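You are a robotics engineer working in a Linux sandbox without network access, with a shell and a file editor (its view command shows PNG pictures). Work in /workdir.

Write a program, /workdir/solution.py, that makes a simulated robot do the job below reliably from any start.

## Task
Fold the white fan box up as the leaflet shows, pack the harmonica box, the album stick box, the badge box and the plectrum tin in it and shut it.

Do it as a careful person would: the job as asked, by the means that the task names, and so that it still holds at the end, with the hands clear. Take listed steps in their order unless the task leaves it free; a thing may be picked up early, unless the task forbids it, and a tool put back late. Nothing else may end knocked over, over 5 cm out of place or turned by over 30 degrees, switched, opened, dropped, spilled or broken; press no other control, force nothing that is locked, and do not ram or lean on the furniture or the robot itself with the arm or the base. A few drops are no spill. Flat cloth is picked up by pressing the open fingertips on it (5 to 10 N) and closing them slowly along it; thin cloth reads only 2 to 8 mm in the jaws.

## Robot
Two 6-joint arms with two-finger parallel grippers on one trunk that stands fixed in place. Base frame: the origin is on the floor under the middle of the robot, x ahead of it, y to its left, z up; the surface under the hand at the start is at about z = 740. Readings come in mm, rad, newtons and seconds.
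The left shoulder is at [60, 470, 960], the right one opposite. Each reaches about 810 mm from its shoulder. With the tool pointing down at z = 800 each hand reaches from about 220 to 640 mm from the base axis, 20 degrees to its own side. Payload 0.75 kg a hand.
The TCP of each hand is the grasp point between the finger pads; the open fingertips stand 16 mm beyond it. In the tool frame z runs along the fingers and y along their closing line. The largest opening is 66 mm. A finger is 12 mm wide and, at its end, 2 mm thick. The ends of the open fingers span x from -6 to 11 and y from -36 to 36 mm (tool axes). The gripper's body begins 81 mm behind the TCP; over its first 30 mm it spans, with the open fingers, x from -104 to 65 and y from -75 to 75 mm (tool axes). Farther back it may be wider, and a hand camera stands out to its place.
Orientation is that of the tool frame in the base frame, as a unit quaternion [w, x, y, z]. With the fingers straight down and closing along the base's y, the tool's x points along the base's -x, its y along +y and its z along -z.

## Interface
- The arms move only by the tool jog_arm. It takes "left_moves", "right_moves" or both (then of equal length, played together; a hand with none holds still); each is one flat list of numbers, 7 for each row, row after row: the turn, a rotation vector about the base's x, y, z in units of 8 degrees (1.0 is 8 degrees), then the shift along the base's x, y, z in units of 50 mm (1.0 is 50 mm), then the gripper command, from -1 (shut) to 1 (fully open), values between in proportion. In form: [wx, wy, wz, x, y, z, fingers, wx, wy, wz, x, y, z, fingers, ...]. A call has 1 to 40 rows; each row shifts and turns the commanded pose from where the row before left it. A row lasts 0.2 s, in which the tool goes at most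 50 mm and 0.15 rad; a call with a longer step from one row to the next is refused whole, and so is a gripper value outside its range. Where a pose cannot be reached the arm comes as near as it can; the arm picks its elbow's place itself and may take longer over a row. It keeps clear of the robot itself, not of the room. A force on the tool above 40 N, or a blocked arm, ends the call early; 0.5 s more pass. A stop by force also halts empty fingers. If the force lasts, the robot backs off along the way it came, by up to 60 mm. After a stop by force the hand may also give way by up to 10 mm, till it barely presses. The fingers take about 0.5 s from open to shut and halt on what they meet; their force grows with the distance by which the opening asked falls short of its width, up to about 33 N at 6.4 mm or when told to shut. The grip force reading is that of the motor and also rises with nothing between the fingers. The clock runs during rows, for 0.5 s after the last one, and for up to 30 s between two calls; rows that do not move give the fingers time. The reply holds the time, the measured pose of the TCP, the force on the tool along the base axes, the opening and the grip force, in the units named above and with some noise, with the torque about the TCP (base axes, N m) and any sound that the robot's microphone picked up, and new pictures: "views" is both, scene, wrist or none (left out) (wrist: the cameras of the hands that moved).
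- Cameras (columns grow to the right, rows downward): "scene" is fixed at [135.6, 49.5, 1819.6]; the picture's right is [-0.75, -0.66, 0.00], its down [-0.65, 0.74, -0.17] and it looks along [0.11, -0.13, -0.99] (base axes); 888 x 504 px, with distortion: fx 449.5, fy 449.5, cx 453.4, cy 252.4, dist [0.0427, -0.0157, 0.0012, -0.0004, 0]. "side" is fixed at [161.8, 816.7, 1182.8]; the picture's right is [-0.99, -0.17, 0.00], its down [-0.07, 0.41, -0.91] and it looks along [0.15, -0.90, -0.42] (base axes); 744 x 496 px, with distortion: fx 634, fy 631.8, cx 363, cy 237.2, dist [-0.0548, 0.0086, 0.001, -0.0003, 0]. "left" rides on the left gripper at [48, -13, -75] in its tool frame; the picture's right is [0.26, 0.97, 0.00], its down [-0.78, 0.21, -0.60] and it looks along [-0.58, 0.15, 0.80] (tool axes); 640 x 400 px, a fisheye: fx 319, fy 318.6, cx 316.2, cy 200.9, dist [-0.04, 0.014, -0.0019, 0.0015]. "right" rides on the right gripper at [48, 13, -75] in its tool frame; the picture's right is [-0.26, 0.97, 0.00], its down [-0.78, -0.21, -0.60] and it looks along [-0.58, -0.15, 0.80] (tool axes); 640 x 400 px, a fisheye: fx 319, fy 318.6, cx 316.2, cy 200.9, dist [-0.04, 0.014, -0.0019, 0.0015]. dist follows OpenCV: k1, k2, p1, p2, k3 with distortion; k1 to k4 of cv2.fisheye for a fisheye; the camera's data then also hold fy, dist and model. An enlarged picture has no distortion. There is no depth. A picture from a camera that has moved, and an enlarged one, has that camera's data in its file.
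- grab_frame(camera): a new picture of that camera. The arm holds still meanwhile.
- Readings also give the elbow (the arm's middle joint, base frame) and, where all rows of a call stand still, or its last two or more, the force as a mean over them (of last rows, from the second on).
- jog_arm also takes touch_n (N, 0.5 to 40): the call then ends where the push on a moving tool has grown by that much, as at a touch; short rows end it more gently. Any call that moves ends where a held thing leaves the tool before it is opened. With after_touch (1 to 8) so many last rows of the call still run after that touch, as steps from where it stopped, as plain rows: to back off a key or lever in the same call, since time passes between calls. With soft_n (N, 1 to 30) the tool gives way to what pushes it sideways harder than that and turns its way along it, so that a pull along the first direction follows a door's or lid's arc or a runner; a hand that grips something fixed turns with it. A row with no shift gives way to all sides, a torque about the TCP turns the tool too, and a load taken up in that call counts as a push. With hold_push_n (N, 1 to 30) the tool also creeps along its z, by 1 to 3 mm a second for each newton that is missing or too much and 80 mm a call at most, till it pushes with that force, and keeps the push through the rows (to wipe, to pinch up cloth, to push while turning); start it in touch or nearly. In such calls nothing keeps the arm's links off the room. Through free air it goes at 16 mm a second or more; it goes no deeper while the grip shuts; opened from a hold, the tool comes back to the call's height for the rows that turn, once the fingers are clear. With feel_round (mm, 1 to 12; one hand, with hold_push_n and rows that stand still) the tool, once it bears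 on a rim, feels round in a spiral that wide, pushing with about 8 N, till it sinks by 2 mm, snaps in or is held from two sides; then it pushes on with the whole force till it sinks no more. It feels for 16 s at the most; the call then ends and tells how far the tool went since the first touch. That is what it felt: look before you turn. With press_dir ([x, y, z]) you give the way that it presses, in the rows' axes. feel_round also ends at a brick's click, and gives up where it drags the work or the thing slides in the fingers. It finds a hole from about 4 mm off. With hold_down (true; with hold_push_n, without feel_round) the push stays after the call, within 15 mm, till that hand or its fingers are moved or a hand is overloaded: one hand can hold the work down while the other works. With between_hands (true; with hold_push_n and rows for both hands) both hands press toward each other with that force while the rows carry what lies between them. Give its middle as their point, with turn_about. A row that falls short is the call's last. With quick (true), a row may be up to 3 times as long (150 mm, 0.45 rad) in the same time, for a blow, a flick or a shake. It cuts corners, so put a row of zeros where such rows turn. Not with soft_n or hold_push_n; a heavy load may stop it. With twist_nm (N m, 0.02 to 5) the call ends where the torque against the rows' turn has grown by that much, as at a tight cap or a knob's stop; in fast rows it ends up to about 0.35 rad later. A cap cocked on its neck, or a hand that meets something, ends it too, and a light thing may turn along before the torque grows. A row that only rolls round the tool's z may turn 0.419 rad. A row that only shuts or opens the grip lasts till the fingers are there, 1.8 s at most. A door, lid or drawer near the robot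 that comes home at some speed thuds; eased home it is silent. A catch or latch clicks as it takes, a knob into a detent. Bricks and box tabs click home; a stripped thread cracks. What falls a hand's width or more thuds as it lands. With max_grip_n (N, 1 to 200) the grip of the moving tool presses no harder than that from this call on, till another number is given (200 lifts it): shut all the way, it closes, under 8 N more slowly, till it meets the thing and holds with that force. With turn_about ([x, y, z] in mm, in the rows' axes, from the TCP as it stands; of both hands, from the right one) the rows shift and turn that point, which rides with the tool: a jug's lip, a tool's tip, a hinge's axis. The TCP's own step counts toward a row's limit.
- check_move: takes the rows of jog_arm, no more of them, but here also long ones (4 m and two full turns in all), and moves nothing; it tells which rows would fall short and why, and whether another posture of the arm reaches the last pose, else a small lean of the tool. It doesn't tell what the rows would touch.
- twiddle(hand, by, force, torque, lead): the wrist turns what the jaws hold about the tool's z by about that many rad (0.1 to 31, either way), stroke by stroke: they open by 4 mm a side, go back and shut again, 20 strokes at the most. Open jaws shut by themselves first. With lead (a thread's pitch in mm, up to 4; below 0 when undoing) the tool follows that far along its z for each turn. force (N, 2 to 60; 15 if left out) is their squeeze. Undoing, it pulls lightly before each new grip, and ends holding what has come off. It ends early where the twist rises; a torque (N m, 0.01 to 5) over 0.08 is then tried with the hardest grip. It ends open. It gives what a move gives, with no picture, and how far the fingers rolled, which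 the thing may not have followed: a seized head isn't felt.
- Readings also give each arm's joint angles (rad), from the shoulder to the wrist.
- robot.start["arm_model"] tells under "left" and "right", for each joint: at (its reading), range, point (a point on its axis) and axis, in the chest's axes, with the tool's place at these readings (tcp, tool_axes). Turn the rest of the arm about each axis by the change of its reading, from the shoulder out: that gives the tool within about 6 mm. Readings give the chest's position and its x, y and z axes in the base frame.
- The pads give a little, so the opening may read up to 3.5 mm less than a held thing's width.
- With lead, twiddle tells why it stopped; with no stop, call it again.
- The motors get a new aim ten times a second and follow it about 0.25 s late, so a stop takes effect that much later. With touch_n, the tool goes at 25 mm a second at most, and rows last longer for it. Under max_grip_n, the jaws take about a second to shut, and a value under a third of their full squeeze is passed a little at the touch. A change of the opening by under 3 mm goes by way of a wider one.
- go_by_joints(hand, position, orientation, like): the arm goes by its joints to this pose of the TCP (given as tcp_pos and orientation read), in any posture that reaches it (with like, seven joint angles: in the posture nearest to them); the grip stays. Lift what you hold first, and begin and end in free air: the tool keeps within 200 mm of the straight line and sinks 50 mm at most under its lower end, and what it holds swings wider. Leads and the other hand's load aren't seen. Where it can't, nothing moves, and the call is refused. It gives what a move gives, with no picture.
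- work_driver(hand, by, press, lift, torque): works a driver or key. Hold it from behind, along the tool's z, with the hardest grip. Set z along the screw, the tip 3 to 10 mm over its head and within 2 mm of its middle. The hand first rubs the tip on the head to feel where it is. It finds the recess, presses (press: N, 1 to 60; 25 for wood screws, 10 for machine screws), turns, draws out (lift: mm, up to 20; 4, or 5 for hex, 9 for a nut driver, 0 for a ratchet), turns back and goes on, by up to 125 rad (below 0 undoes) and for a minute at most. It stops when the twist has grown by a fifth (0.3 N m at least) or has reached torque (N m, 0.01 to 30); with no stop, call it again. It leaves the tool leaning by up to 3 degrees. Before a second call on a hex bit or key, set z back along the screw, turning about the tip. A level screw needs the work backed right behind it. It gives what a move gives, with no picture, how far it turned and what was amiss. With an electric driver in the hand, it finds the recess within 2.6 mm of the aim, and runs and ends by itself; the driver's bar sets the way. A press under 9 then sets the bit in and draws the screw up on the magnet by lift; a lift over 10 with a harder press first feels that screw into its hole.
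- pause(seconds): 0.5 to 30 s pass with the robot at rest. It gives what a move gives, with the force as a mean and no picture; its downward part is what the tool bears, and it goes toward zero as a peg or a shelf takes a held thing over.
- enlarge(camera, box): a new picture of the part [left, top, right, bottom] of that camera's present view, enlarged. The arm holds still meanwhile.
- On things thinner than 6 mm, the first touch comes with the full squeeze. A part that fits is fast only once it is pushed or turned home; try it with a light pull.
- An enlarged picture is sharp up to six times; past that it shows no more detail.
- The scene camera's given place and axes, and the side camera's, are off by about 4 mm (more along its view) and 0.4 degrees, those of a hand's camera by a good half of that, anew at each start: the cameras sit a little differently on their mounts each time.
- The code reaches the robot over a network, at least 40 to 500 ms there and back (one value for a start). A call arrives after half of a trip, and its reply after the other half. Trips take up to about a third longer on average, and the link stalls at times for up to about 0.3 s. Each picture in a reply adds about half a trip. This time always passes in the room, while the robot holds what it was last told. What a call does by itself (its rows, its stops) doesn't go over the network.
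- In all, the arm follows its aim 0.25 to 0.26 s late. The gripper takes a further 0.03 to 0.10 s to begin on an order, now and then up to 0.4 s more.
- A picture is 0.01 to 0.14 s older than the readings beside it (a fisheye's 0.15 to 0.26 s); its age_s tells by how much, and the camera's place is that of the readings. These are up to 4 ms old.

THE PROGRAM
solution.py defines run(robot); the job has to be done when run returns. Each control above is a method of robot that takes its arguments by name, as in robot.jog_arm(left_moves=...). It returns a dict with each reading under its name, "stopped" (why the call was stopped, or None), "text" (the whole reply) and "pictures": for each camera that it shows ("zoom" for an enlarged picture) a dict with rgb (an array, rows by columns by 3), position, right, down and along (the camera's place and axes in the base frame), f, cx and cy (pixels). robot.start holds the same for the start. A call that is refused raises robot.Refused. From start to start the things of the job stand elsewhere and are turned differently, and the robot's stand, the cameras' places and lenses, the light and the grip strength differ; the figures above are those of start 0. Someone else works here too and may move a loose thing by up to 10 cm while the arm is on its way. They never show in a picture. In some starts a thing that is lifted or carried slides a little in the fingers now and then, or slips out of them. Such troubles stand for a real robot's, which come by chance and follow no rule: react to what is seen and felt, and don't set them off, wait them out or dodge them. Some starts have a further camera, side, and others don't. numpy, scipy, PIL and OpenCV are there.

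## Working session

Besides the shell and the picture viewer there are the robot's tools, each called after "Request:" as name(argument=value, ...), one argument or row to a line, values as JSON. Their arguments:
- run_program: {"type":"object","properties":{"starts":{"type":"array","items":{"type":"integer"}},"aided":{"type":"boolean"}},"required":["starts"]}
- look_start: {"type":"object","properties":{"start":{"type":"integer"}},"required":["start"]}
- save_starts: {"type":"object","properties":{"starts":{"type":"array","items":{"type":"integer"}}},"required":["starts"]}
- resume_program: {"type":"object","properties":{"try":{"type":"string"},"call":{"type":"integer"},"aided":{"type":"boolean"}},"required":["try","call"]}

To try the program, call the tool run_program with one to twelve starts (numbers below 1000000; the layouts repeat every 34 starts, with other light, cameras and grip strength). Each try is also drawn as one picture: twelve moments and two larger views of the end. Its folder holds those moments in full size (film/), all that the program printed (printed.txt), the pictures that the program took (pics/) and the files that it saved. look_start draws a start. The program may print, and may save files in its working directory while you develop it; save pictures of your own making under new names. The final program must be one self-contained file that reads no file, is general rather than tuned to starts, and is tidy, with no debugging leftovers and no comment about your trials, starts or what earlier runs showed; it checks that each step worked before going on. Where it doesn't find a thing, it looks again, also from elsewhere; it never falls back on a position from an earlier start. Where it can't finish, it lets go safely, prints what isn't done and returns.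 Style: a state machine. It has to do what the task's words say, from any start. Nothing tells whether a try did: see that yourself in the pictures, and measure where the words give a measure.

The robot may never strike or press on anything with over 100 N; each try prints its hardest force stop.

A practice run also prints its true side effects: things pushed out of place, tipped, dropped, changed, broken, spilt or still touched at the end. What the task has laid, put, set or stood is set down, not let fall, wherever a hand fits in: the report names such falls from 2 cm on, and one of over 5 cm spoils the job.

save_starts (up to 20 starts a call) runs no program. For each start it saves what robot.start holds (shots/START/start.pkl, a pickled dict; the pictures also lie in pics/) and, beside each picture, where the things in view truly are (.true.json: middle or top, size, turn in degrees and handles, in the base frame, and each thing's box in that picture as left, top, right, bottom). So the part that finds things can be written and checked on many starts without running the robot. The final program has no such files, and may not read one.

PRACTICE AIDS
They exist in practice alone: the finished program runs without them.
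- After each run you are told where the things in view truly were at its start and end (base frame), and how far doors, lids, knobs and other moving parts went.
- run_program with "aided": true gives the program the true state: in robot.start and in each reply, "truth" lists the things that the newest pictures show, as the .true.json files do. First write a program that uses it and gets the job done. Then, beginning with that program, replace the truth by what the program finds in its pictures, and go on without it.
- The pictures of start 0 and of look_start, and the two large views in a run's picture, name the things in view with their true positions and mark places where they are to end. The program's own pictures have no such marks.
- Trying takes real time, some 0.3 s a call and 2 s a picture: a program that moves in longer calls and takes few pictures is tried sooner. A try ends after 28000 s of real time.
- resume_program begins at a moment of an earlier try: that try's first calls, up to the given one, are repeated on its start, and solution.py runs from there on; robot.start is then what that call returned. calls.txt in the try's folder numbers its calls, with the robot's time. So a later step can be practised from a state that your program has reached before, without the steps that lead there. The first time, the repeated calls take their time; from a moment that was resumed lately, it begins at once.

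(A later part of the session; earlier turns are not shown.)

```bash
cd /workdir; ls -la . dev tools runs
```

```text
.:
total 52
drwxr-xr-x  8 agent agent  4096 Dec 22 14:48 .
drwxr-xr-x 22 root  root   4096 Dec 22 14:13 ..
drwxr-xr-x  2 agent agent  4096 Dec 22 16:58 dev
drwxr-xr-x  2 agent agent  4096 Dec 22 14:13 pics
drwxr-xr-x 23 agent agent  4096 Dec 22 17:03 runs
drwxr-xr-x 36 agent agent  4096 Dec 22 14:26 shots
-rw-r--r--  1 agent agent 15950 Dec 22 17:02 solution.py
drwxr-xr-x  3 agent agent  4096 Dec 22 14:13 start0
drwxr-xr-x  2 agent agent  4096 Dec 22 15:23 tools

dev:
total 100
drwxr-xr-x 2 agent agent 4096 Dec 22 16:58 .
drwxr-xr-x 8 agent agent 4096 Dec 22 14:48 ..
-rw-r--r-- 1 agent agent 1573 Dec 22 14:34 e1.py
-rw-r--r-- 1 agent agent  617 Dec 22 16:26 e10.py
-rw-r--r-- 1 agent agent 1211 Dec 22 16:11 e11.py
-rw-r--r-- 1 agent agent  520 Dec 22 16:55 e12.py
-rw-r--r-- 1 agent agent 1227 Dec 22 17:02 e13.py
-rw-r--r-- 1 agent agent 1260 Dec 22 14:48 e2.py
-rw-r--r-- 1 agent agent  733 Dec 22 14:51 e3.py
-rw-r--r-- 1 agent agent 1334 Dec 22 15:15 e4.py
-rw-r--r-- 1 agent agent  956 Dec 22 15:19 e5.py
-rw-r--r-- 1 agent agent  715 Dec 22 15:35 e6.py
-rw-r--r-- 1 agent agent 1583 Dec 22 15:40 e7.py
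-rw-r--r-- 1 agent agent 2044 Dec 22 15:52 e8.py
-rw-r--r-- 1 agent agent 1360 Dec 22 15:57 e9.py
-rw-r--r-- 1 agent agent 3270 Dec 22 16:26 f1.py
-rw-r--r-- 1 agent agent 4473 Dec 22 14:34 lib0.py
-rw-r--r-- 1 agent agent 8739 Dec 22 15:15 lib1.py
-rw-r--r-- 1 agent agent 9906 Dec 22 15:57 lib2.py
-rw-r--r-- 1 agent agent 1786 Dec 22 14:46 model.py

runs:
total 92
drwxr-xr-x 23 agent agent 4096 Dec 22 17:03 .
drwxr-xr-x  8 agent agent 4096 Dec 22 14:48 ..
drwxr-xr-x  4 agent agent 4096 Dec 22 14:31 003_start0
drwxr-xr-x  4 agent agent 4096 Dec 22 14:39 004_start0
drwxr-xr-x  4 agent agent 4096 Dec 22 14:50 005_start0
drwxr-xr-x  4 agent agent 4096 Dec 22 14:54 006_start0
drwxr-xr-x  4 agent agent 4096 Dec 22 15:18 007_start0
drwxr-xr-x  4 agent agent 4096 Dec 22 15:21 008_start0
drwxr-xr-x  4 agent agent 4096 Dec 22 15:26 009_start0
drwxr-xr-x  4 agent agent 4096 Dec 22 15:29 010_start0
drwxr-xr-x  4 agent agent 4096 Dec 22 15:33 011_start0
drwxr-xr-x  4 agent agent 4096 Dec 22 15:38 012_start0
drwxr-xr-x  4 agent agent 4096 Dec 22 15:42 013_start0
drwxr-xr-x  4 agent agent 4096 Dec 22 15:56 014_start0
drwxr-xr-x  4 agent agent 4096 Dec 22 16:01 015_start0
drwxr-xr-x  4 agent agent 4096 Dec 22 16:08 016_start0
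drwxr-xr-x  4 agent agent 4096 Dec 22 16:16 017_start0
drwxr-xr-x  4 agent agent 4096 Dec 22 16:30 018_start0
drwxr-xr-x  4 agent agent 4096 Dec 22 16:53 019_start0
drwxr-xr-x  4 agent agent 4096 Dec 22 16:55 020_start0
drwxr-xr-x  4 agent agent 4096 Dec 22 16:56 021_start0
drwxr-xr-x  4 agent agent 4096 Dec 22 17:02 022_start0
drwxr-xr-x  4 agent agent 4096 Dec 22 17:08 023_start0

tools:
total 20
drwxr-xr-x 2 agent agent 4096 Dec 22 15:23 .
drwxr-xr-x 8 agent agent 4096 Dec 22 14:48 ..
-rw-r--r-- 1 agent agent  370 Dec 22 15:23 mk.py
-rw-r--r-- 1 agent agent 1110 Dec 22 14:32 rect.py
-rw-r--r-- 1 agent agent  726 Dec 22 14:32 sheet.py
```

```bash
cd /workdir; cat dev/lib2.py; cat dev/f1.py; cat tools/mk.py
```

```text
import numpy as np, cv2, time, pickle
from scipy.spatial.transform import Rotation as Rot
np.set_printoptions(precision=1,suppress=True,linewidth=160)
A=lambda *v: np.array(v,float)
def unit(v): v=np.asarray(v,float); return v/np.linalg.norm(v)
def rv(v):
    a=np.linalg.norm(v)
    if a<1e-12: return np.eye(3)
    x,y,z=np.asarray(v)/a; K=np.array([[0,-z,y],[z,0,-x],[-y,x,0]])
    return np.eye(3)+np.sin(a)*K+(1-np.cos(a))*K@K
def logR(R): return Rot.from_matrix(R).as_rotvec()
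def q2R(q): return Rot.from_quat([q[1],q[2],q[3],q[0]]).as_matrix()
def R2q(R): q=Rot.from_matrix(R).as_quat(); return [float(q[3]),float(q[0]),float(q[1]),float(q[2])]
def tool(az,tilt,roll=0):
    a,t,r=np.radians([az,tilt,roll])
    return rv([0,0,a])@rv([0,-t,0])@np.diag([-1.,1,-1])@rv([0,0,r])
TIP=16.0
JI=[0,1,3,4,5,6]
class Kin:
    def __init__(s,m,chest):
        s.at=np.array(m['at'])[JI]; s.ax=np.array([unit(m['axis'][i]) for i in JI]); s.pt=np.array(m['point'])[JI]+chest
        s.R0=Rot.from_matrix(np.array(m['tool_axes']).T).as_matrix(); s.p0=np.array(m['tcp'])+chest+TIP*s.R0[:,2]; s.lim=np.array(m['range'])[JI]
    def fk(s,q,full=False):
        R=np.eye(3); t=np.zeros(3); ax=np.empty((6,3)); pt=np.empty((6,3))
        for i in range(6):
            ax[i]=R@s.ax[i]; pt[i]=R@s.pt[i]+t
            r=rv(s.ax[i]*(q[i]-s.at[i])); t=t+R@(s.pt[i]-r@s.pt[i]); R=R@r
        p=R@s.p0+t
        return (p,R@s.R0,np.vstack([np.cross(ax,p-pt).T,ax.T]),pt) if full else (p,R@s.R0)
    def ik(s,p,R,q,n=30):
        q=np.array(q,float); W=A(1,1,1,200,200,200)
        for i in range(n):
            p1,R1,J,_=s.fk(q,True); e=np.r_[p-p1,logR(R@R1.T)]*W
            if np.linalg.norm(e)<.02: break
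            J=J*W[:,None]; d=np.linalg.solve(J.T@J+9*np.eye(6),J.T@e); q=np.clip(q+d*min(1,.4/abs(d).max()),s.lim[:,0],s.lim[:,1])
        return q,np.linalg.norm(e)

STIFF=A(90,320,220,80,100,15)
def gravity(J,pt,p,R):
    ms=[(.8,(pt[1]+pt[2])/2,1),(.9,(pt[2]+pt[4])/2,3),(.9,pt[4]*.6+p*.4-8*R[:,0],5)]
    return np.array([sum(J[3:,i]@np.cross((m[1]-pt[i])/1000,A(0,0,-9.8*m[0])) for m in ms if m[2]>=i) for i in range(6)])
class Arm:
    def __init__(s,h,kin,dq):
        s.h=h; s.kin=kin; s.dq=np.radians(dq); s.c=np.zeros(6); s.s=np.zeros(6); s.F=np.zeros(3)
    def aim(s,q,F):
        p,R,J,pt=s.kin.fk(q,True); g=gravity(J,pt,p,R)
        v=q+J[:3].T@F/1000/STIFF
        play=(A(5,5.2,8.5,2.5,2.8,7.5)+A(0,.85,0,0,0,0)*abs(g))/1000
        sag=(A(-.7,3.5,7,1,.7,-2)+A(0,2,0,6,9,0)*g)/1000
        return v,play,sag
    def step(s,q,F):
        v,play,sag=s.aim(q,F); s.s=np.clip(s.s+(v-s.v)/.001,-1,1); s.v=v
        return v-s.dq-sag-s.c+s.s*play
def W(p=None,R=None,g=None,F=None,v=None): return dict(p=p,R=R,g=g,F=F,v=v)
class Bot:
    O=np.zeros(3)
    def __init__(s,robot,dq,mem=None):
        s.r=robot; s.last=robot.start; s.truth={}; s.log=[]; s.n=0; s.cams=CAMS0
        s.take(robot.start)
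        s.a={h:Arm(h,Kin(AM0[h],A(0,0,960)),dq[h]) for h in('left','right')}
        for h,a in s.a.items():
            s.sync(h); a.g=float(np.clip(s.last[h+'_gripper_width']/33-1,-1,1))
            if a.g>.97: a.g=1.
            if a.g<-.9: a.g=-1.
        if mem:
            for h,a in s.a.items(): a.__dict__.update({k:np.array(v) for k,v in mem[h].items()}); a.g=float(a.g)
            s.n=mem['n']; s.O=np.array(mem['O'])
    def mem(s): return {'n':s.n,'O':s.O.tolist(),**{h:{k:np.asarray(getattr(a,k)).tolist() for k in('c','s','F','p','R','g','q','u','v')} for h,a in s.a.items()}}
    def take(s,r):
        s.last={**s.last,**r}
        for x in r.get('truth') or []: s.truth[x['name'].replace('white fan box ','')]=x
    def done(s,r):
        s.n+=1; s.take(r); s.log.append(dict(n=s.n,r={k:v for k,v in r.items() if k not in('pictures','truth')},mem=s.mem()))
        snd=[l for l in r['text'].split('\n') if l and not l.startswith(('stops so far','left_','right_','chest','time_s','truth','left joints','right joints')) and 'cx and cy' not in l and l!='taken']
        if snd: print('  ',s.n,snd)
    def q(s,h):
        R=q2R(s.last[h+'_orientation']); q=np.array(s.last[h+'_joint angles'])[JI]
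        return s.a[h].kin.ik(np.array(s.last[h+'_tcp_pos'])+TIP*R[:,2],R,q,2)[0]+s.a[h].dq
    def pose(s,h): return s.a[h].kin.fk(s.q(h))
    def tip(s,h): return s.pose(h)[0]
    def F(s,h): return np.array(s.last[h+'_wrist_force'])
    def sync(s,h):
        a=s.a[h]; a.q=s.q(h); a.p,a.R=a.kin.fk(a.q); a.F=np.zeros(3); a.s=np.zeros(6); a.v=a.q.copy(); a.u=a.step(a.q,a.F)
    def anchor(s,h,p,R):
        a=s.a[h]; q,e=a.kin.ik(p,R,a.q,60); a.F=np.zeros(3); a.c=np.zeros(6); u=a.step(q,a.F); p1,R1=a.kin.fk(u)
        r=s.r.go_by_joints(hand=h,position=[float(x) for x in p1-TIP*R1[:,2]],orientation=R2q(R1),like=[float(x) for x in np.insert(u,2,0)])
        a.p,a.R,a.q,a.u=p,R,q,u; s.done(r)
    def rows(s,h,way,v,w):
        a=s.a[h]; p,R,g,F,q=a.p,a.R,a.g,a.F,a.q; out=[]
        for x in way:
            p1,R1,g1,F1,vv=[o if x[k] is None else x[k] for k,o in(('p',p),('R',R),('g',g),('F',F),('v',v))]
            d=logR(R1@R.T); n=max(1,int(np.ceil(max(np.linalg.norm(p1-p)/vv,np.linalg.norm(d)/w,np.linalg.norm(F1-F)/8)-1e-6)))
            for i in range(1,n+1):
                t=i/n; pp,RR=p+(p1-p)*t,rv(d*t)@R; q,e=a.kin.ik(pp,RR,q)
                if e>2: print('  IK',h,pp-s.O,round(e,1),q)
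                out.append((pp,RR,g+(g1-g)*t,F+(F1-F)*t,q))
            p,R,g,F=p1,R1,g1,F1
        return out
    def move(s,left=None,right=None,v=33,w=.115,rest=0,views=None,learn=0,**kw):
        P={h:s.rows(h,x,v,w) for h,x in(('left',left),('right',right)) if x}
        n=max(len(x) for x in P.values())+rest
        for h in P: P[h]+= [P[h][-1]]*(n-len(P[h]))
        for i in range(0,n,40):
            args={}
            for h in P:
                a=s.a[h]; p,R=a.kin.fk(a.u); m=[]
                for a.p,a.R,a.g,a.F,a.q in P[h][i:i+40]:
                    a.u=a.step(a.q,a.F); p1,R1=a.kin.fk(a.u)
                    m+=[*(logR(R1@R.T)/np.radians(8)),*((p1-TIP*R1[:,2]-p+TIP*R[:,2])/50),a.g]; p,R=p1,R1
                args[h+'_moves']=[float(x) for x in m]
                m=np.reshape(m,(-1,7))
                if np.linalg.norm(m[:,:3],axis=1).max()>1.07 or np.linalg.norm(m[:,3:6],axis=1).max()>.995: args['quick']=True
            if views and i+40>=n: args['views']=views
            r=s.r.jog_arm(**args,**kw); s.done(r)
            if r['stopped']:
                print('  STOP',r['stopped'])
                for h in P: s.sync(h)
                break
        if learn:
            for h in P: s.a[h].c+=learn*(s.q(h)-s.a[h].q)
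        return r
    def go(s,h,*way,**kw): return s.move(**{h:list(way)},**kw)
    def by(s,h,d,g=None,F=None,**kw): return s.go(h,W(s.a[h].p+np.asarray(d,float),None,g,F),**kw)
    def show(s,h,tag='',f=0):
        p,R=s.pose(h)
        print(f'[{s.n}] {tag} {h[0]} tip',p+f*R[:,1]-s.O,'err',p-s.a[h].p,'F',s.F(h),'w',s.last[h+'_gripper_width'],'t',s.last['time_s'])
    def grab(s,c):
        r=s.r.grab_frame(camera=c); s.done(r); return r['pictures'][c]
    def zoom(s,c,P,half):
        cam=s.cams[c]
        R=np.array([cam['right'],cam['down'],cam['along']]); p=R@(np.asarray(P)-cam['position'])
        u,v=p[0]/p[2]*cam['f']+cam['cx'],p[1]/p[2]*cam['f']+cam['cy']; k=half/p[2]*cam['f']; H,W=cam['shape']
        r=s.r.enlarge(camera=c,box=[int(max(0,u-k*W/H)),int(max(0,v-k)),int(min(W,u+k*W/H)),int(min(H,v+k))]); s.done(r); return r['pictures']['zoom']
    def state(s,tag=''):
        b=s.truth['white fan box']
        print(f'[{s.n}] {tag} box',np.array(b['centre'])-s.O,b['yaw'],b.get('tilt'),{''.join(w[0] for w in k.split()):int(t['now']) for k,t in s.truth.items() if 'now' in t and abs(t['now'])>=1})
    def save(s): pickle.dump(s.log,open('log.pkl','wb'))
DQ0={'right':[-1.09,.62,-.95,1.3,2.34,-2.52],'left':[-1.01,-.33,.5,2.67,.22,.17]}
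CAMS0={'scene': {'position': [135.6, 49.5, 1819.6], 'right': [-0.7502, -0.6612, 0.0], 'down': [-0.6518, 0.7395, -0.1682], 'along': [0.1112, -0.1262, -0.9857], 'f': 449.5, 'cx': 453.4, 'cy': 252.4, 'shape': (504, 888)}, 'side': {'position': [161.8, 816.7, 1182.8], 'right': [-0.986, -0.1667, 0.0], 'down': [-0.0698, 0.413, -0.9081], 'along': [0.1514, -0.8954, -0.4188], 'f': 634.0, 'cx': 363.0, 'cy': 237.2, 'shape': (496, 744)}}
AM0={'left': {'at': [0.98943, 0.68452, 0.0, 0.8985, 0.00209, 1.58406, 0.98402], 'range': [[-3.05433, 3.05433], [-1.81514, 1.22173], [0.0, 0.0], [0.03491, 3.10669], [-3.05433, 3.05433], [-1.8326, 2.19911], [-3.05433, 3.05433]], 'point': [[60.0, 470.0, -48.0], [60.0, 470.0, 0.0], [60.0, 470.0, 0.0], [189.5, 272.9, 194.8], [299.3, 105.8, 192.3], [354.3, 22.2, 191.1], [352.6, 24.3, 86.4]], 'axis': [[0.0, 0.0, -1.0], [0.8357, 0.5492, 0.0], [0.0, 0.0, 0.0], [0.8357, 0.5492, 0.0], [-0.5492, 0.8356, 0.0123], [0.8357, 0.5492, -0.0021], [0.0157, -0.0202, 0.9997]], 'slides': [False, False, False, False, False, False, False], 'tcp': [351.2, 26.3, -8.6], 'tool_axes': [[-0.9999, 0.0044, 0.015], [0.0047, 0.9998, 0.0201], [-0.0149, 0.0202, -0.9997]]}, 'right': {'at': [0.33161, 0.03229, 0.0, 1.45299, 0.00122, 1.67377, 0.32917], 'range': [[-3.05433, 3.05433], [-1.81514, 1.22173], [0.0, 0.0], [0.03491, 3.10669], [-3.05433, 3.05433], [-1.8326, 2.19911], [-3.05433, 3.05433]], 'point': [[60.0, -470.0, -48.1], [60.0, -470.0, 0.0], [60.0, -470.0, 0.0], [125.4, -447.5, 297.9], [313.8, -382.6, 315.0], [408.0, -350.1, 323.6], [406.3, -350.6, 218.8]], 'axis': [[0.0, 0.0, 1.0], [-0.3256, 0.9455, 0.0], [0.0, 0.0, 0.0], [-0.3256, 0.9455, 0.0], [0.942, 0.3245, 0.0854], [-0.3258, 0.9455, 0.0013], [-0.0169, -0.0045, -0.9998]], 'slides': [False, False, False, False, False, False, False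], 'tcp': [404.7, -351.0, 123.8], 'tool_axes': [[-0.9999, -0.0018, 0.0161], [-0.0019, 1.0, -0.0044], [-0.0161, -0.0045, -0.9999]]}}
def boxf(b):
    t=b.truth['white fan box']; c=A(*t['centre'][:2],749); R=rv([0,0,np.radians(t['yaw'])]); return lambda *p: c+R@A(*p)
X,Y,Z=np.eye(3); NO=np.zeros(3)
def cs(a): a=np.radians(a); return np.cos(a),np.sin(a)
class Job:
    def __init__(s,b):
        s.b=b; s.see()
    def see(s,tag=None,cam='scene'):
        if tag: s.b.grab(cam); s.b.state(tag)
        t=s.b.truth['white fan box']; s.c=A(*t['centre'][:2],749); s.R=rv(Z*np.radians(t['yaw']))
    def P(s,*p): return s.c+s.R@A(*p)
    def w(s,p,R,o,by=None,F=NO,v=None):
        p=np.asarray(p,float)
        if by is not None: p=p+R[:,1]*np.sign(R[:,1]@by)*o/2
        return W(s.c+s.R@p,s.R@R,o/33-1,s.R@F,v)
    def loc(s,h,by=None):
        p,R=s.b.pose(h)
        if by is not None: p=p-R[:,1]*np.sign(R[:,1]@s.R@by)*s.b.last[h+'_gripper_width']/2
        return s.R.T@(p-s.c)
    def show(s,h,tag,by=None): print(f'[{s.b.n}]',tag,h[0],s.loc(h,by),'err',s.b.tip(h)-s.b.a[h].p,'F',s.b.F(h),'w',s.b.last[h+'_gripper_width'],'t',s.b.last['time_s'])
    def up(s,h,z=100):
        p=s.b.a[h].p; return W(A(p[0],p[1],max(p[2],749+z)),F=NO)
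    def hold(s,h,p,R,N=20,z=90):
        p=np.asarray(p,float)
        s.b.go(h,s.up(h,z),s.w(p+Z*z,R,0),s.w(p+Z*14,R,0,v=25),learn=.7)
        s.b.go(h,s.w(p+Z*6,R,0,v=5),s.w(p+Z*6,R,0,F=-N*Z)); s.show(h,'hold')
    def slide(s,h,p,R,d):
        p=np.asarray(p,float)+Z*6; d=np.asarray(d,float); F=5*unit(d)-12*Z
        s.b.go(h,s.w(p,R,0,F=F),s.w(p+d+3*unit(d),R,0,F=F,v=8),s.w(p+d,R,0,F=-22*Z)); s.see('slid')
    def lift(s,h,edge,d,R,L,top=30,z=90,N=6):
        """edge point, pushing direction d, panel length L; ends with the edge at angle top"""
        b=s.b; e=np.asarray(edge,float); R=rv(np.cross(d,Z)*np.radians(4))@R; z0=5*abs(R[2,0]); e=e+Z*z0
        b.go(h,s.up(h,z),s.w(e-d*8+Z*z,R,66,d),s.w(e-d*8+Z*7,R,66,d,v=25),learn=.7)
        b.go(h,s.w(e-d*8,R,66,d,v=5),s.w(e-d*8,R,66,d,-8*Z),s.w(e-d*8,R,66,d,4*d-8*Z),s.w(e+d,R,66,d,4*d-8*Z,4),s.w(e+d,R,66,d,d*11-8*Z)); s.show(h,'edge',d); p0=s.loc(h,d)
        way=[s.w(p0,R,66,d,d*N)]
        for a in np.arange(5,top+1,5):
            c,n=cs(a); way.append(s.w(p0+L*(d*(1-c)+Z*n)+d,R,66,d,N*(d*c-Z*n*.5),5))
        b.go(h,*way); s.show(h,'lifted',d); return R,p0
    def over(s,h,hinge,d,R,L,end=180,r=38):
        b=s.b; H=np.asarray(hinge,float); way=[]; z0=5*abs(R[2,0])
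        for a in np.arange(45,end+1,15):
            c,n=cs(a)
            p=H-d*(L*c+1.5*n)+Z*min(L*n-4,r) if a<90 else H-d*(r*c+1.5*n)+Z*(1.5+r*n-4.5*c*(a>90)*(a-90)/90+z0)
            way.append(s.w(p,R,66,d,v=14))
        if end>=180: way.append(s.w(p,R,66,d,-3*Z))
        b.go(h,*way); s.show(h,'over',d)
    def side(s,sx):
        d=-sx*X; R,p0=s.lift('right',(sx*139.4,-40,0),d,tool(90,14),51)
        s.over('right',(sx*89,-40,0),d,R,51); s.see('pressed')
        s.b.go('right',s.w((sx*55,-40,25),R,66,d),s.w((sx*80,-40,50),R,66,d),s.w((sx*85,-40,80),R,66,d),v=20); s.see('free')
    def ear(s,h,sx,sy,R,end=125):
        z=28; off=-R[:,2]*20/abs(R[2,2]); off[2]=0; C=A(sx*89,sy*68.5,z)-off
        def at(a,r=42): c,n=cs(a); return C+A(-sx*r*n,sy*r*c,0)
        s.b.go(h,s.up(h,75),s.w(at(-38)+Z*50,R,0),s.w(at(-38),R,0,v=25))
        s.b.go(h,*[s.w(at(a),R,0) for a in np.linspace(-20,end,9)],v=16); s.show(h,'ear'); s.see('ear pushed')
        s.b.go(h,s.w(at(end-25),R,0),s.w(at(end-50),R,0),s.w(at(end-55)+Z*45,R,0),v=20); s.see('ear free')
import sys,pickle,glob
# mk.py "files" [run n]
src=''.join(open('/workdir/dev/'+f+'.py').read() for f in sys.argv[1].split(','))
mem=None
if len(sys.argv)>2:
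    L=pickle.load(open(glob.glob('/workdir/runs/'+sys.argv[2]+'*/log.pkl')[0],'rb')); mem=[l for l in L if l['n']==int(sys.argv[3])][-1]['mem']
open('/workdir/solution.py','w').write(src+'\nMEM='+repr(mem)+'\n')
```

```bash
cd /workdir; cat dev/e10.py dev/e13.py dev/model.py tools/rect.py tools/sheet.py; cat /tmp/lay.py; cat /tmp/cal2.py; ls start0/pics; cat start0/pics/000_scene.json; ls runs/022_start0 runs/022_start0/pics
```

```text
def run(robot):
    b=Bot(robot,DQ0); b.O=A(*b.truth['white fan box']['centre'][:2],749); j=Job(b)
    b.anchor('left',A(380,60,900),tool(-40,0)); b.anchor('right',A(400,-330,950),tool(30,0))
    j.hold('left',(0,35,0),tool(-70,35))
    j.slide('left',(0,35,0),tool(-70,35),(-14,0,0))
    j.side(1); j.side(-1); b.grab('side')
    j.ear('right',1,-1,tool(90,20)); j.ear('right',-1,-1,tool(90,20)); b.grab('side')
    b.go('left',j.up('left',90),j.w((0,130,100),tool(-70,35),0))
    j.hold('right',(0,-25,0),tool(80,25))
    j.ear('left',1,1,tool(-70,35)); j.ear('left',-1,1,tool(-70,35)); b.grab('side')
    b.save()
def run(robot):
    b=Bot(robot,DQ0,MEM); b.grab('scene'); j=Job(b); h='right'
    def attempt(sx,yt,lean,N,top,key):
        d=-sx*X; R=rv(np.cross(d,Z)*np.radians(lean))@tool(90,yt); e=A(sx*139.4,-40,5*abs(R[2,0]))
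        b.go(h,j.w(e+d*12+Z*14,R,66,d),j.w(e+d*12+Z*3,R,66,d,v=6),j.w(e+d*12+Z*3,R,66,d,-3*Z),j.w(e+d*12+Z*10,R,66,d),j.w(e-d*8+Z*12,R,66,d),j.w(e-d*8+Z*6,R,66,d,v=25),learn=.7)
        b.go(h,j.w(e-d*8,R,66,d,v=5),j.w(e-d*8,R,66,d,-8*Z),j.w(e-d*8,R,66,d,4*d-8*Z),j.w(e+d,R,66,d,4*d-8*Z,4),j.w(e+d,R,66,d,d*10-8*Z)); p0=j.loc(h,d)
        way=[j.w(p0,R,66,d,d*N)]
        for a in np.linspace(0,top,int(top/4)+1)[1:]:
            c,n=cs(a); way.append(j.w(p0+51*(d*(1-c)+Z*n)+d,R,66,d,N*d+Z*2,4))
        b.go(h,*way,views='scene'); j.see(); a=b.truth[key]['now']; j.show(h,f'sx {sx} yt {yt} lean {lean} N {N} z0 {p0[2]-e[2]:.1f} -> {a}',d)
        p=j.loc(h,d); b.go(h,j.w(p,R,66,d),j.w(A(sx*146,-40,p[2]),R,66,d,v=6))
    for sx,key in((-1,'left side'),(1,'right side')):
        b.go(h,j.up(h,70),j.w((sx*148,-40,70),tool(90,14),66,-sx*X))
        for yt,lean,N in((14,10,7),(14,14,7),(14,18,7),(14,14,5),(14,14,9),(0,14,7),(25,14,7)):
            attempt(sx,yt,lean,N if sx<0 else N-2,16,key)
    b.save()
def project(c,P):
    p=(np.asarray(P,float)-c['position'])@np.array([c['right'],c['down'],c['along']]).T
    d=c.get('dist')
    if d is not None and c.get('model')=='fisheye':
        r=np.hypot(p[...,0],p[...,1]); th=np.arctan2(r,p[...,2]); t2=th*th
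        s=th*(1+t2*(d[0]+t2*(d[1]+t2*(d[2]+t2*d[3]))))/np.maximum(r,1e-9); x=p[...,0]*s; y=p[...,1]*s
    else:
        z=np.maximum(p[...,2],1e-3); x=p[...,0]/z; y=p[...,1]/z
        if d is not None:
            r2=np.minimum(x*x+y*y,2); k=1+r2*(d[0]+r2*(d[1]+r2*d[4]))
            x,y=x*k+2*d[2]*x*y+d[3]*(r2+2*x*x), y*k+d[2]*(r2+2*y*y)+2*d[3]*x*y
    return np.stack([x*c['f']+c['cx'],y*c.get('fy',c['f'])+c['cy']],-1)
HALF=[(67.3,297.7),(79,256.5),(85,255.5),(85,248),(127,232),(127,175.3),(117.7,157.3),(109.7,145.2),(101,135.7),(92.2,130.3),(85,128.6),(85,123.5),(88.7,122.6),(88.7,72),(92.3,69),(92.3,126),(127.5,126),(137.6,105.4),(137.4,69.3),(139.4,68.3),(139.4,-68.2),(137.4,-68.8),(137.4,-108.4),(127.4,-128),(92.2,-128),(92.2,-68.7),(90,-76),(90,-122.6),(85.5,-123),(82.6,-178.2),(67,-178.2),(63.8,-181.3),(33.5,-181.3),(31,-178.2)]
OUT=HALF+[(-x,y) for x,y in HALF[::-1]]
SLOTS=[[(30.2,-62.8),(30.2,-68),(67.2,-68),(67.2,-62.8)],[(-67.2,-62.8),(-67.2,-68),(-30.2,-68),(-30.2,-62.8)]]
def flat_edges(step=4):
    P=[];N=[]
    for poly in [OUT]+SLOTS:
        for a,b in zip(poly,poly[1:]+poly[:1]):
            a,b=np.array(a),np.array(b); L=np.linalg.norm(b-a)
            if L<4: continue
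            t=(b-a)/L; n=max(1,int(L/step))
            for i in range(n): P.append([*(a+(b-a)*(i+.5)/n),3]); N.append([-t[1],t[0],0])
    return np.array(P),np.array(N)
def moved(c,w,t,about):
    R=rv(w); d=dict(c); d['position']=about+R@(c['position']-about)+t
    for k in('right','down','along'): d[k]=R@c[k]
    return d
import json,cv2,numpy as np
def load(p):
    c=json.load(open(p[:-4]+'.json')); c={k:(np.array(v,float) if isinstance(v,list) else v) for k,v in c.items()}
    c['rgb']=cv2.imread(p)[:,:,::-1].copy(); return c
def proj(c,P):
    P=np.asarray(P,float); R=np.array([c['right'],c['down'],c['along']]); p=(P-c['position'])@R.T
    x=p[...,0]/p[...,2]; y=p[...,1]/p[...,2]
    d=c.get('dist')
    if d is not None and c.get('model')=='fisheye':
        r=np.hypot(p[...,0],p[...,1]); th=np.arctan2(r,p[...,2]); t2=th*th
        s=th*(1+t2*(d[0]+t2*(d[1]+t2*(d[2]+t2*d[3]))))/np.maximum(r,1e-9); x=p[...,0]*s; y=p[...,1]*s
    elif d is not None:
        r2=x*x+y*y; k=1+r2*(d[0]+r2*(d[1]+r2*d[4]))
        x,y=x*k+2*d[2]*x*y+d[3]*(r2+2*x*x), y*k+d[2]*(r2+2*y*y)+2*d[3]*x*y
    return np.stack([x*c['f']+c['cx'],y*c.get('fy',c['f'])+c['cy']],-1)
def ortho(c,x0,x1,y0,y1,z,s):
    # image: right = -y, down = -x
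    ys=np.arange(y1,y0,-1/s); xs=np.arange(x1,x0,-1/s)
    Y,X=np.meshgrid(ys,xs); uv=proj(c,np.stack([X,Y,X*0+z],-1)).astype(np.float32)
    return cv2.remap(c['rgb'],uv[...,0],uv[...,1],cv2.INTER_CUBIC)
import sys,cv2,numpy as np
def sheet(files,out,cols=2,w=888,label=True):
    ims=[]
    for f in files:
        im=cv2.imread(f); 
        im=cv2.resize(im,(w,int(im.shape[0]*w/im.shape[1])),interpolation=cv2.INTER_AREA if w<im.shape[1] else cv2.INTER_CUBIC)
        if label: cv2.putText(im,f.split('/')[-1][:-4],(5,18),0,0.6,(0,255,255),2)
        ims.append(im)
    h=max(i.shape[0] for i in ims)
    ims=[np.vstack([i,np.zeros((h-i.shape[0],w,3),np.uint8)]) for i in ims]
    while len(ims)%cols: ims.append(np.zeros((h,w,3),np.uint8))
    cv2.imwrite(out,np.vstack([np.hstack(ims[i:i+cols]) for i in range(0,len(ims),cols)]))
if __name__=='__main__':
    sheet(sys.argv[4:],sys.argv[1],int(sys.argv[2]),int(sys.argv[3]))
import json,glob,numpy as np,pickle
for s in range(34):
    T={}
    for f in glob.glob(f'shots/{s}/pics/*.true.json'):
        for t in json.load(open(f))['things']: T[t['name']]=t
    b=T['white fan box']; c=np.array(b['centre'][:2]); st=pickle.load(open(f'shots/{s}/start.pkl','rb'))
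    bd=T.get('packing project board')
    it=' '.join(f"{k[:3]}({T[k]['centre'][0]-c[0]:.0f},{T[k]['centre'][1]-c[1]:.0f},{T[k]['yaw']:.0f})" for k in('harmonica box','plectrum tin','album stick box','badge box') if k in T)
    print(s,c,b['yaw'],b['centre'][2],'dR %.0f dL %.0f'%(np.hypot(*(c-[60,-470])),np.hypot(*(c-[60,470]))),(np.array(bd['centre'][:2])-c,bd['size']) if bd else [k for k in T if 'box' not in k and 'tin' not in k],it, np.round(st['chest position'],0))
exec(open('/tmp/cal.py').read().split("if __name__")[0])
import re
np.set_printoptions(precision=2)
S=pickle.load(open('/workdir/shots/0/start.pkl','rb'))
J=[eval(l) for l in open('/workdir/runs/004_start0/printed.txt') if re.match(r'\[[\d\.\-, ]+\]$',l)]
files={'right':sorted(glob.glob('/workdir/runs/004_start0/pics/*_right.png')),'left':sorted(glob.glob('/workdir/runs/004_start0/pics/*_left.png'))}
Q={'right':[S['right_joint angles']]+J[:9],'left':[S['left_joint angles']]+J[9:]}
def fk(h,q):
    m=S['arm_model'][h]; R=np.eye(3); t=A(0,0,960); ax=[];pt=[]
    for i in (0,1,3,4,5,6):
        a=unit(m['axis'][i]); p=np.array(m['point'][i]); ax.append(R@a); pt.append(R@p+t)
        r=rv(a*(q[i]-m['at'][i])); t=t+R@(p-r@p); R=R@r
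    return R@np.array(m['tcp'])+t,R@np.array(m['tool_axes']).T,np.array(ax),np.array(pt)
for h in Q:
    D=[]
    for f,q in zip(files[h],Q[h]):
        c=load(f); x,n,e=fit(c,A(412,-129,749)); p,R,ax,pt=fk(h,q); D.append((x,c,R,ax,pt,p))
    for flex in(0,1):
      def res(v,show=False):
        out=[]
        for x,c,R,ax,pt,p in D:
            masses=[(.8,(pt[1]+pt[2])/2,1),(.9,(pt[2]+pt[4])/2,3),(.9,(pt[4]*.55+p*.45)+R[:,0]*-8,5)]
            tau=np.array([sum(ax[i]@np.cross((m[1]-pt[i])/1000,A(0,0,-9.8*m[0])) for m in masses if m[2]>=i) for i in range(6)])
            dq=np.radians(v[:6]+flex*tau*v[12:18])
            w=dq@ax+R@np.radians(v[6:9]); t=dq@np.cross(ax,c['position']-pt)+R@v[9:12]
            out+=[*(np.degrees(w-x[:3])/.3),*(t-x[3:])/1.]
            if show: print('   ',np.degrees(w-x[:3]),t-x[3:])
        return np.r_[out,v[:6]/2,v[6:9]/.25,v[9:12]/2,v[12:]/1]
      r=least_squares(res,np.zeros(18),loss='soft_l1'); print(h,'dq',r.x[:6],'mount',r.x[6:12],'flex',r.x[12:],r.cost); res(r.x,flex)
000_left.json
000_left.png
000_right.json
000_right.png
000_scene.json
000_scene.png
000_side.json
000_side.png
{"position": [135.6, 49.5, 1819.6], "right": [-0.7502, -0.6612, 0.0], "down": [-0.6518, 0.7395, -0.1682], "along": [0.1112, -0.1262, -0.9857], "f": 449.5, "cx": 453.4, "cy": 252.4, "fy": 449.5, "dist": [0.0427, -0.0157, 0.0012, -0.0004, 0], "model": "radial", "age_s": 0.039}runs/022_start0:
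calls.txt
film
film.png
log.pkl
pics
printed.txt
solution.py

runs/022_start0/pics:
008_scene.json
008_scene.png
009_scene.json
009_scene.png
012_scene.json
012_scene.png
013_scene.json
013_scene.png
016_scene.json
016_scene.png
017_scene.json
017_scene.png
020_scene.json
020_scene.png
021_scene.json
021_scene.png
024_scene.json
024_scene.png
025_scene.json
025_scene.png
030_scene.json
030_scene.png
031_scene.json
031_scene.png
034_scene.json
034_scene.png
035_scene.json
035_scene.png
038_scene.json
038_scene.png
039_scene.json
039_scene.png
042_scene.json
042_scene.png
043_scene.json
043_scene.png
```

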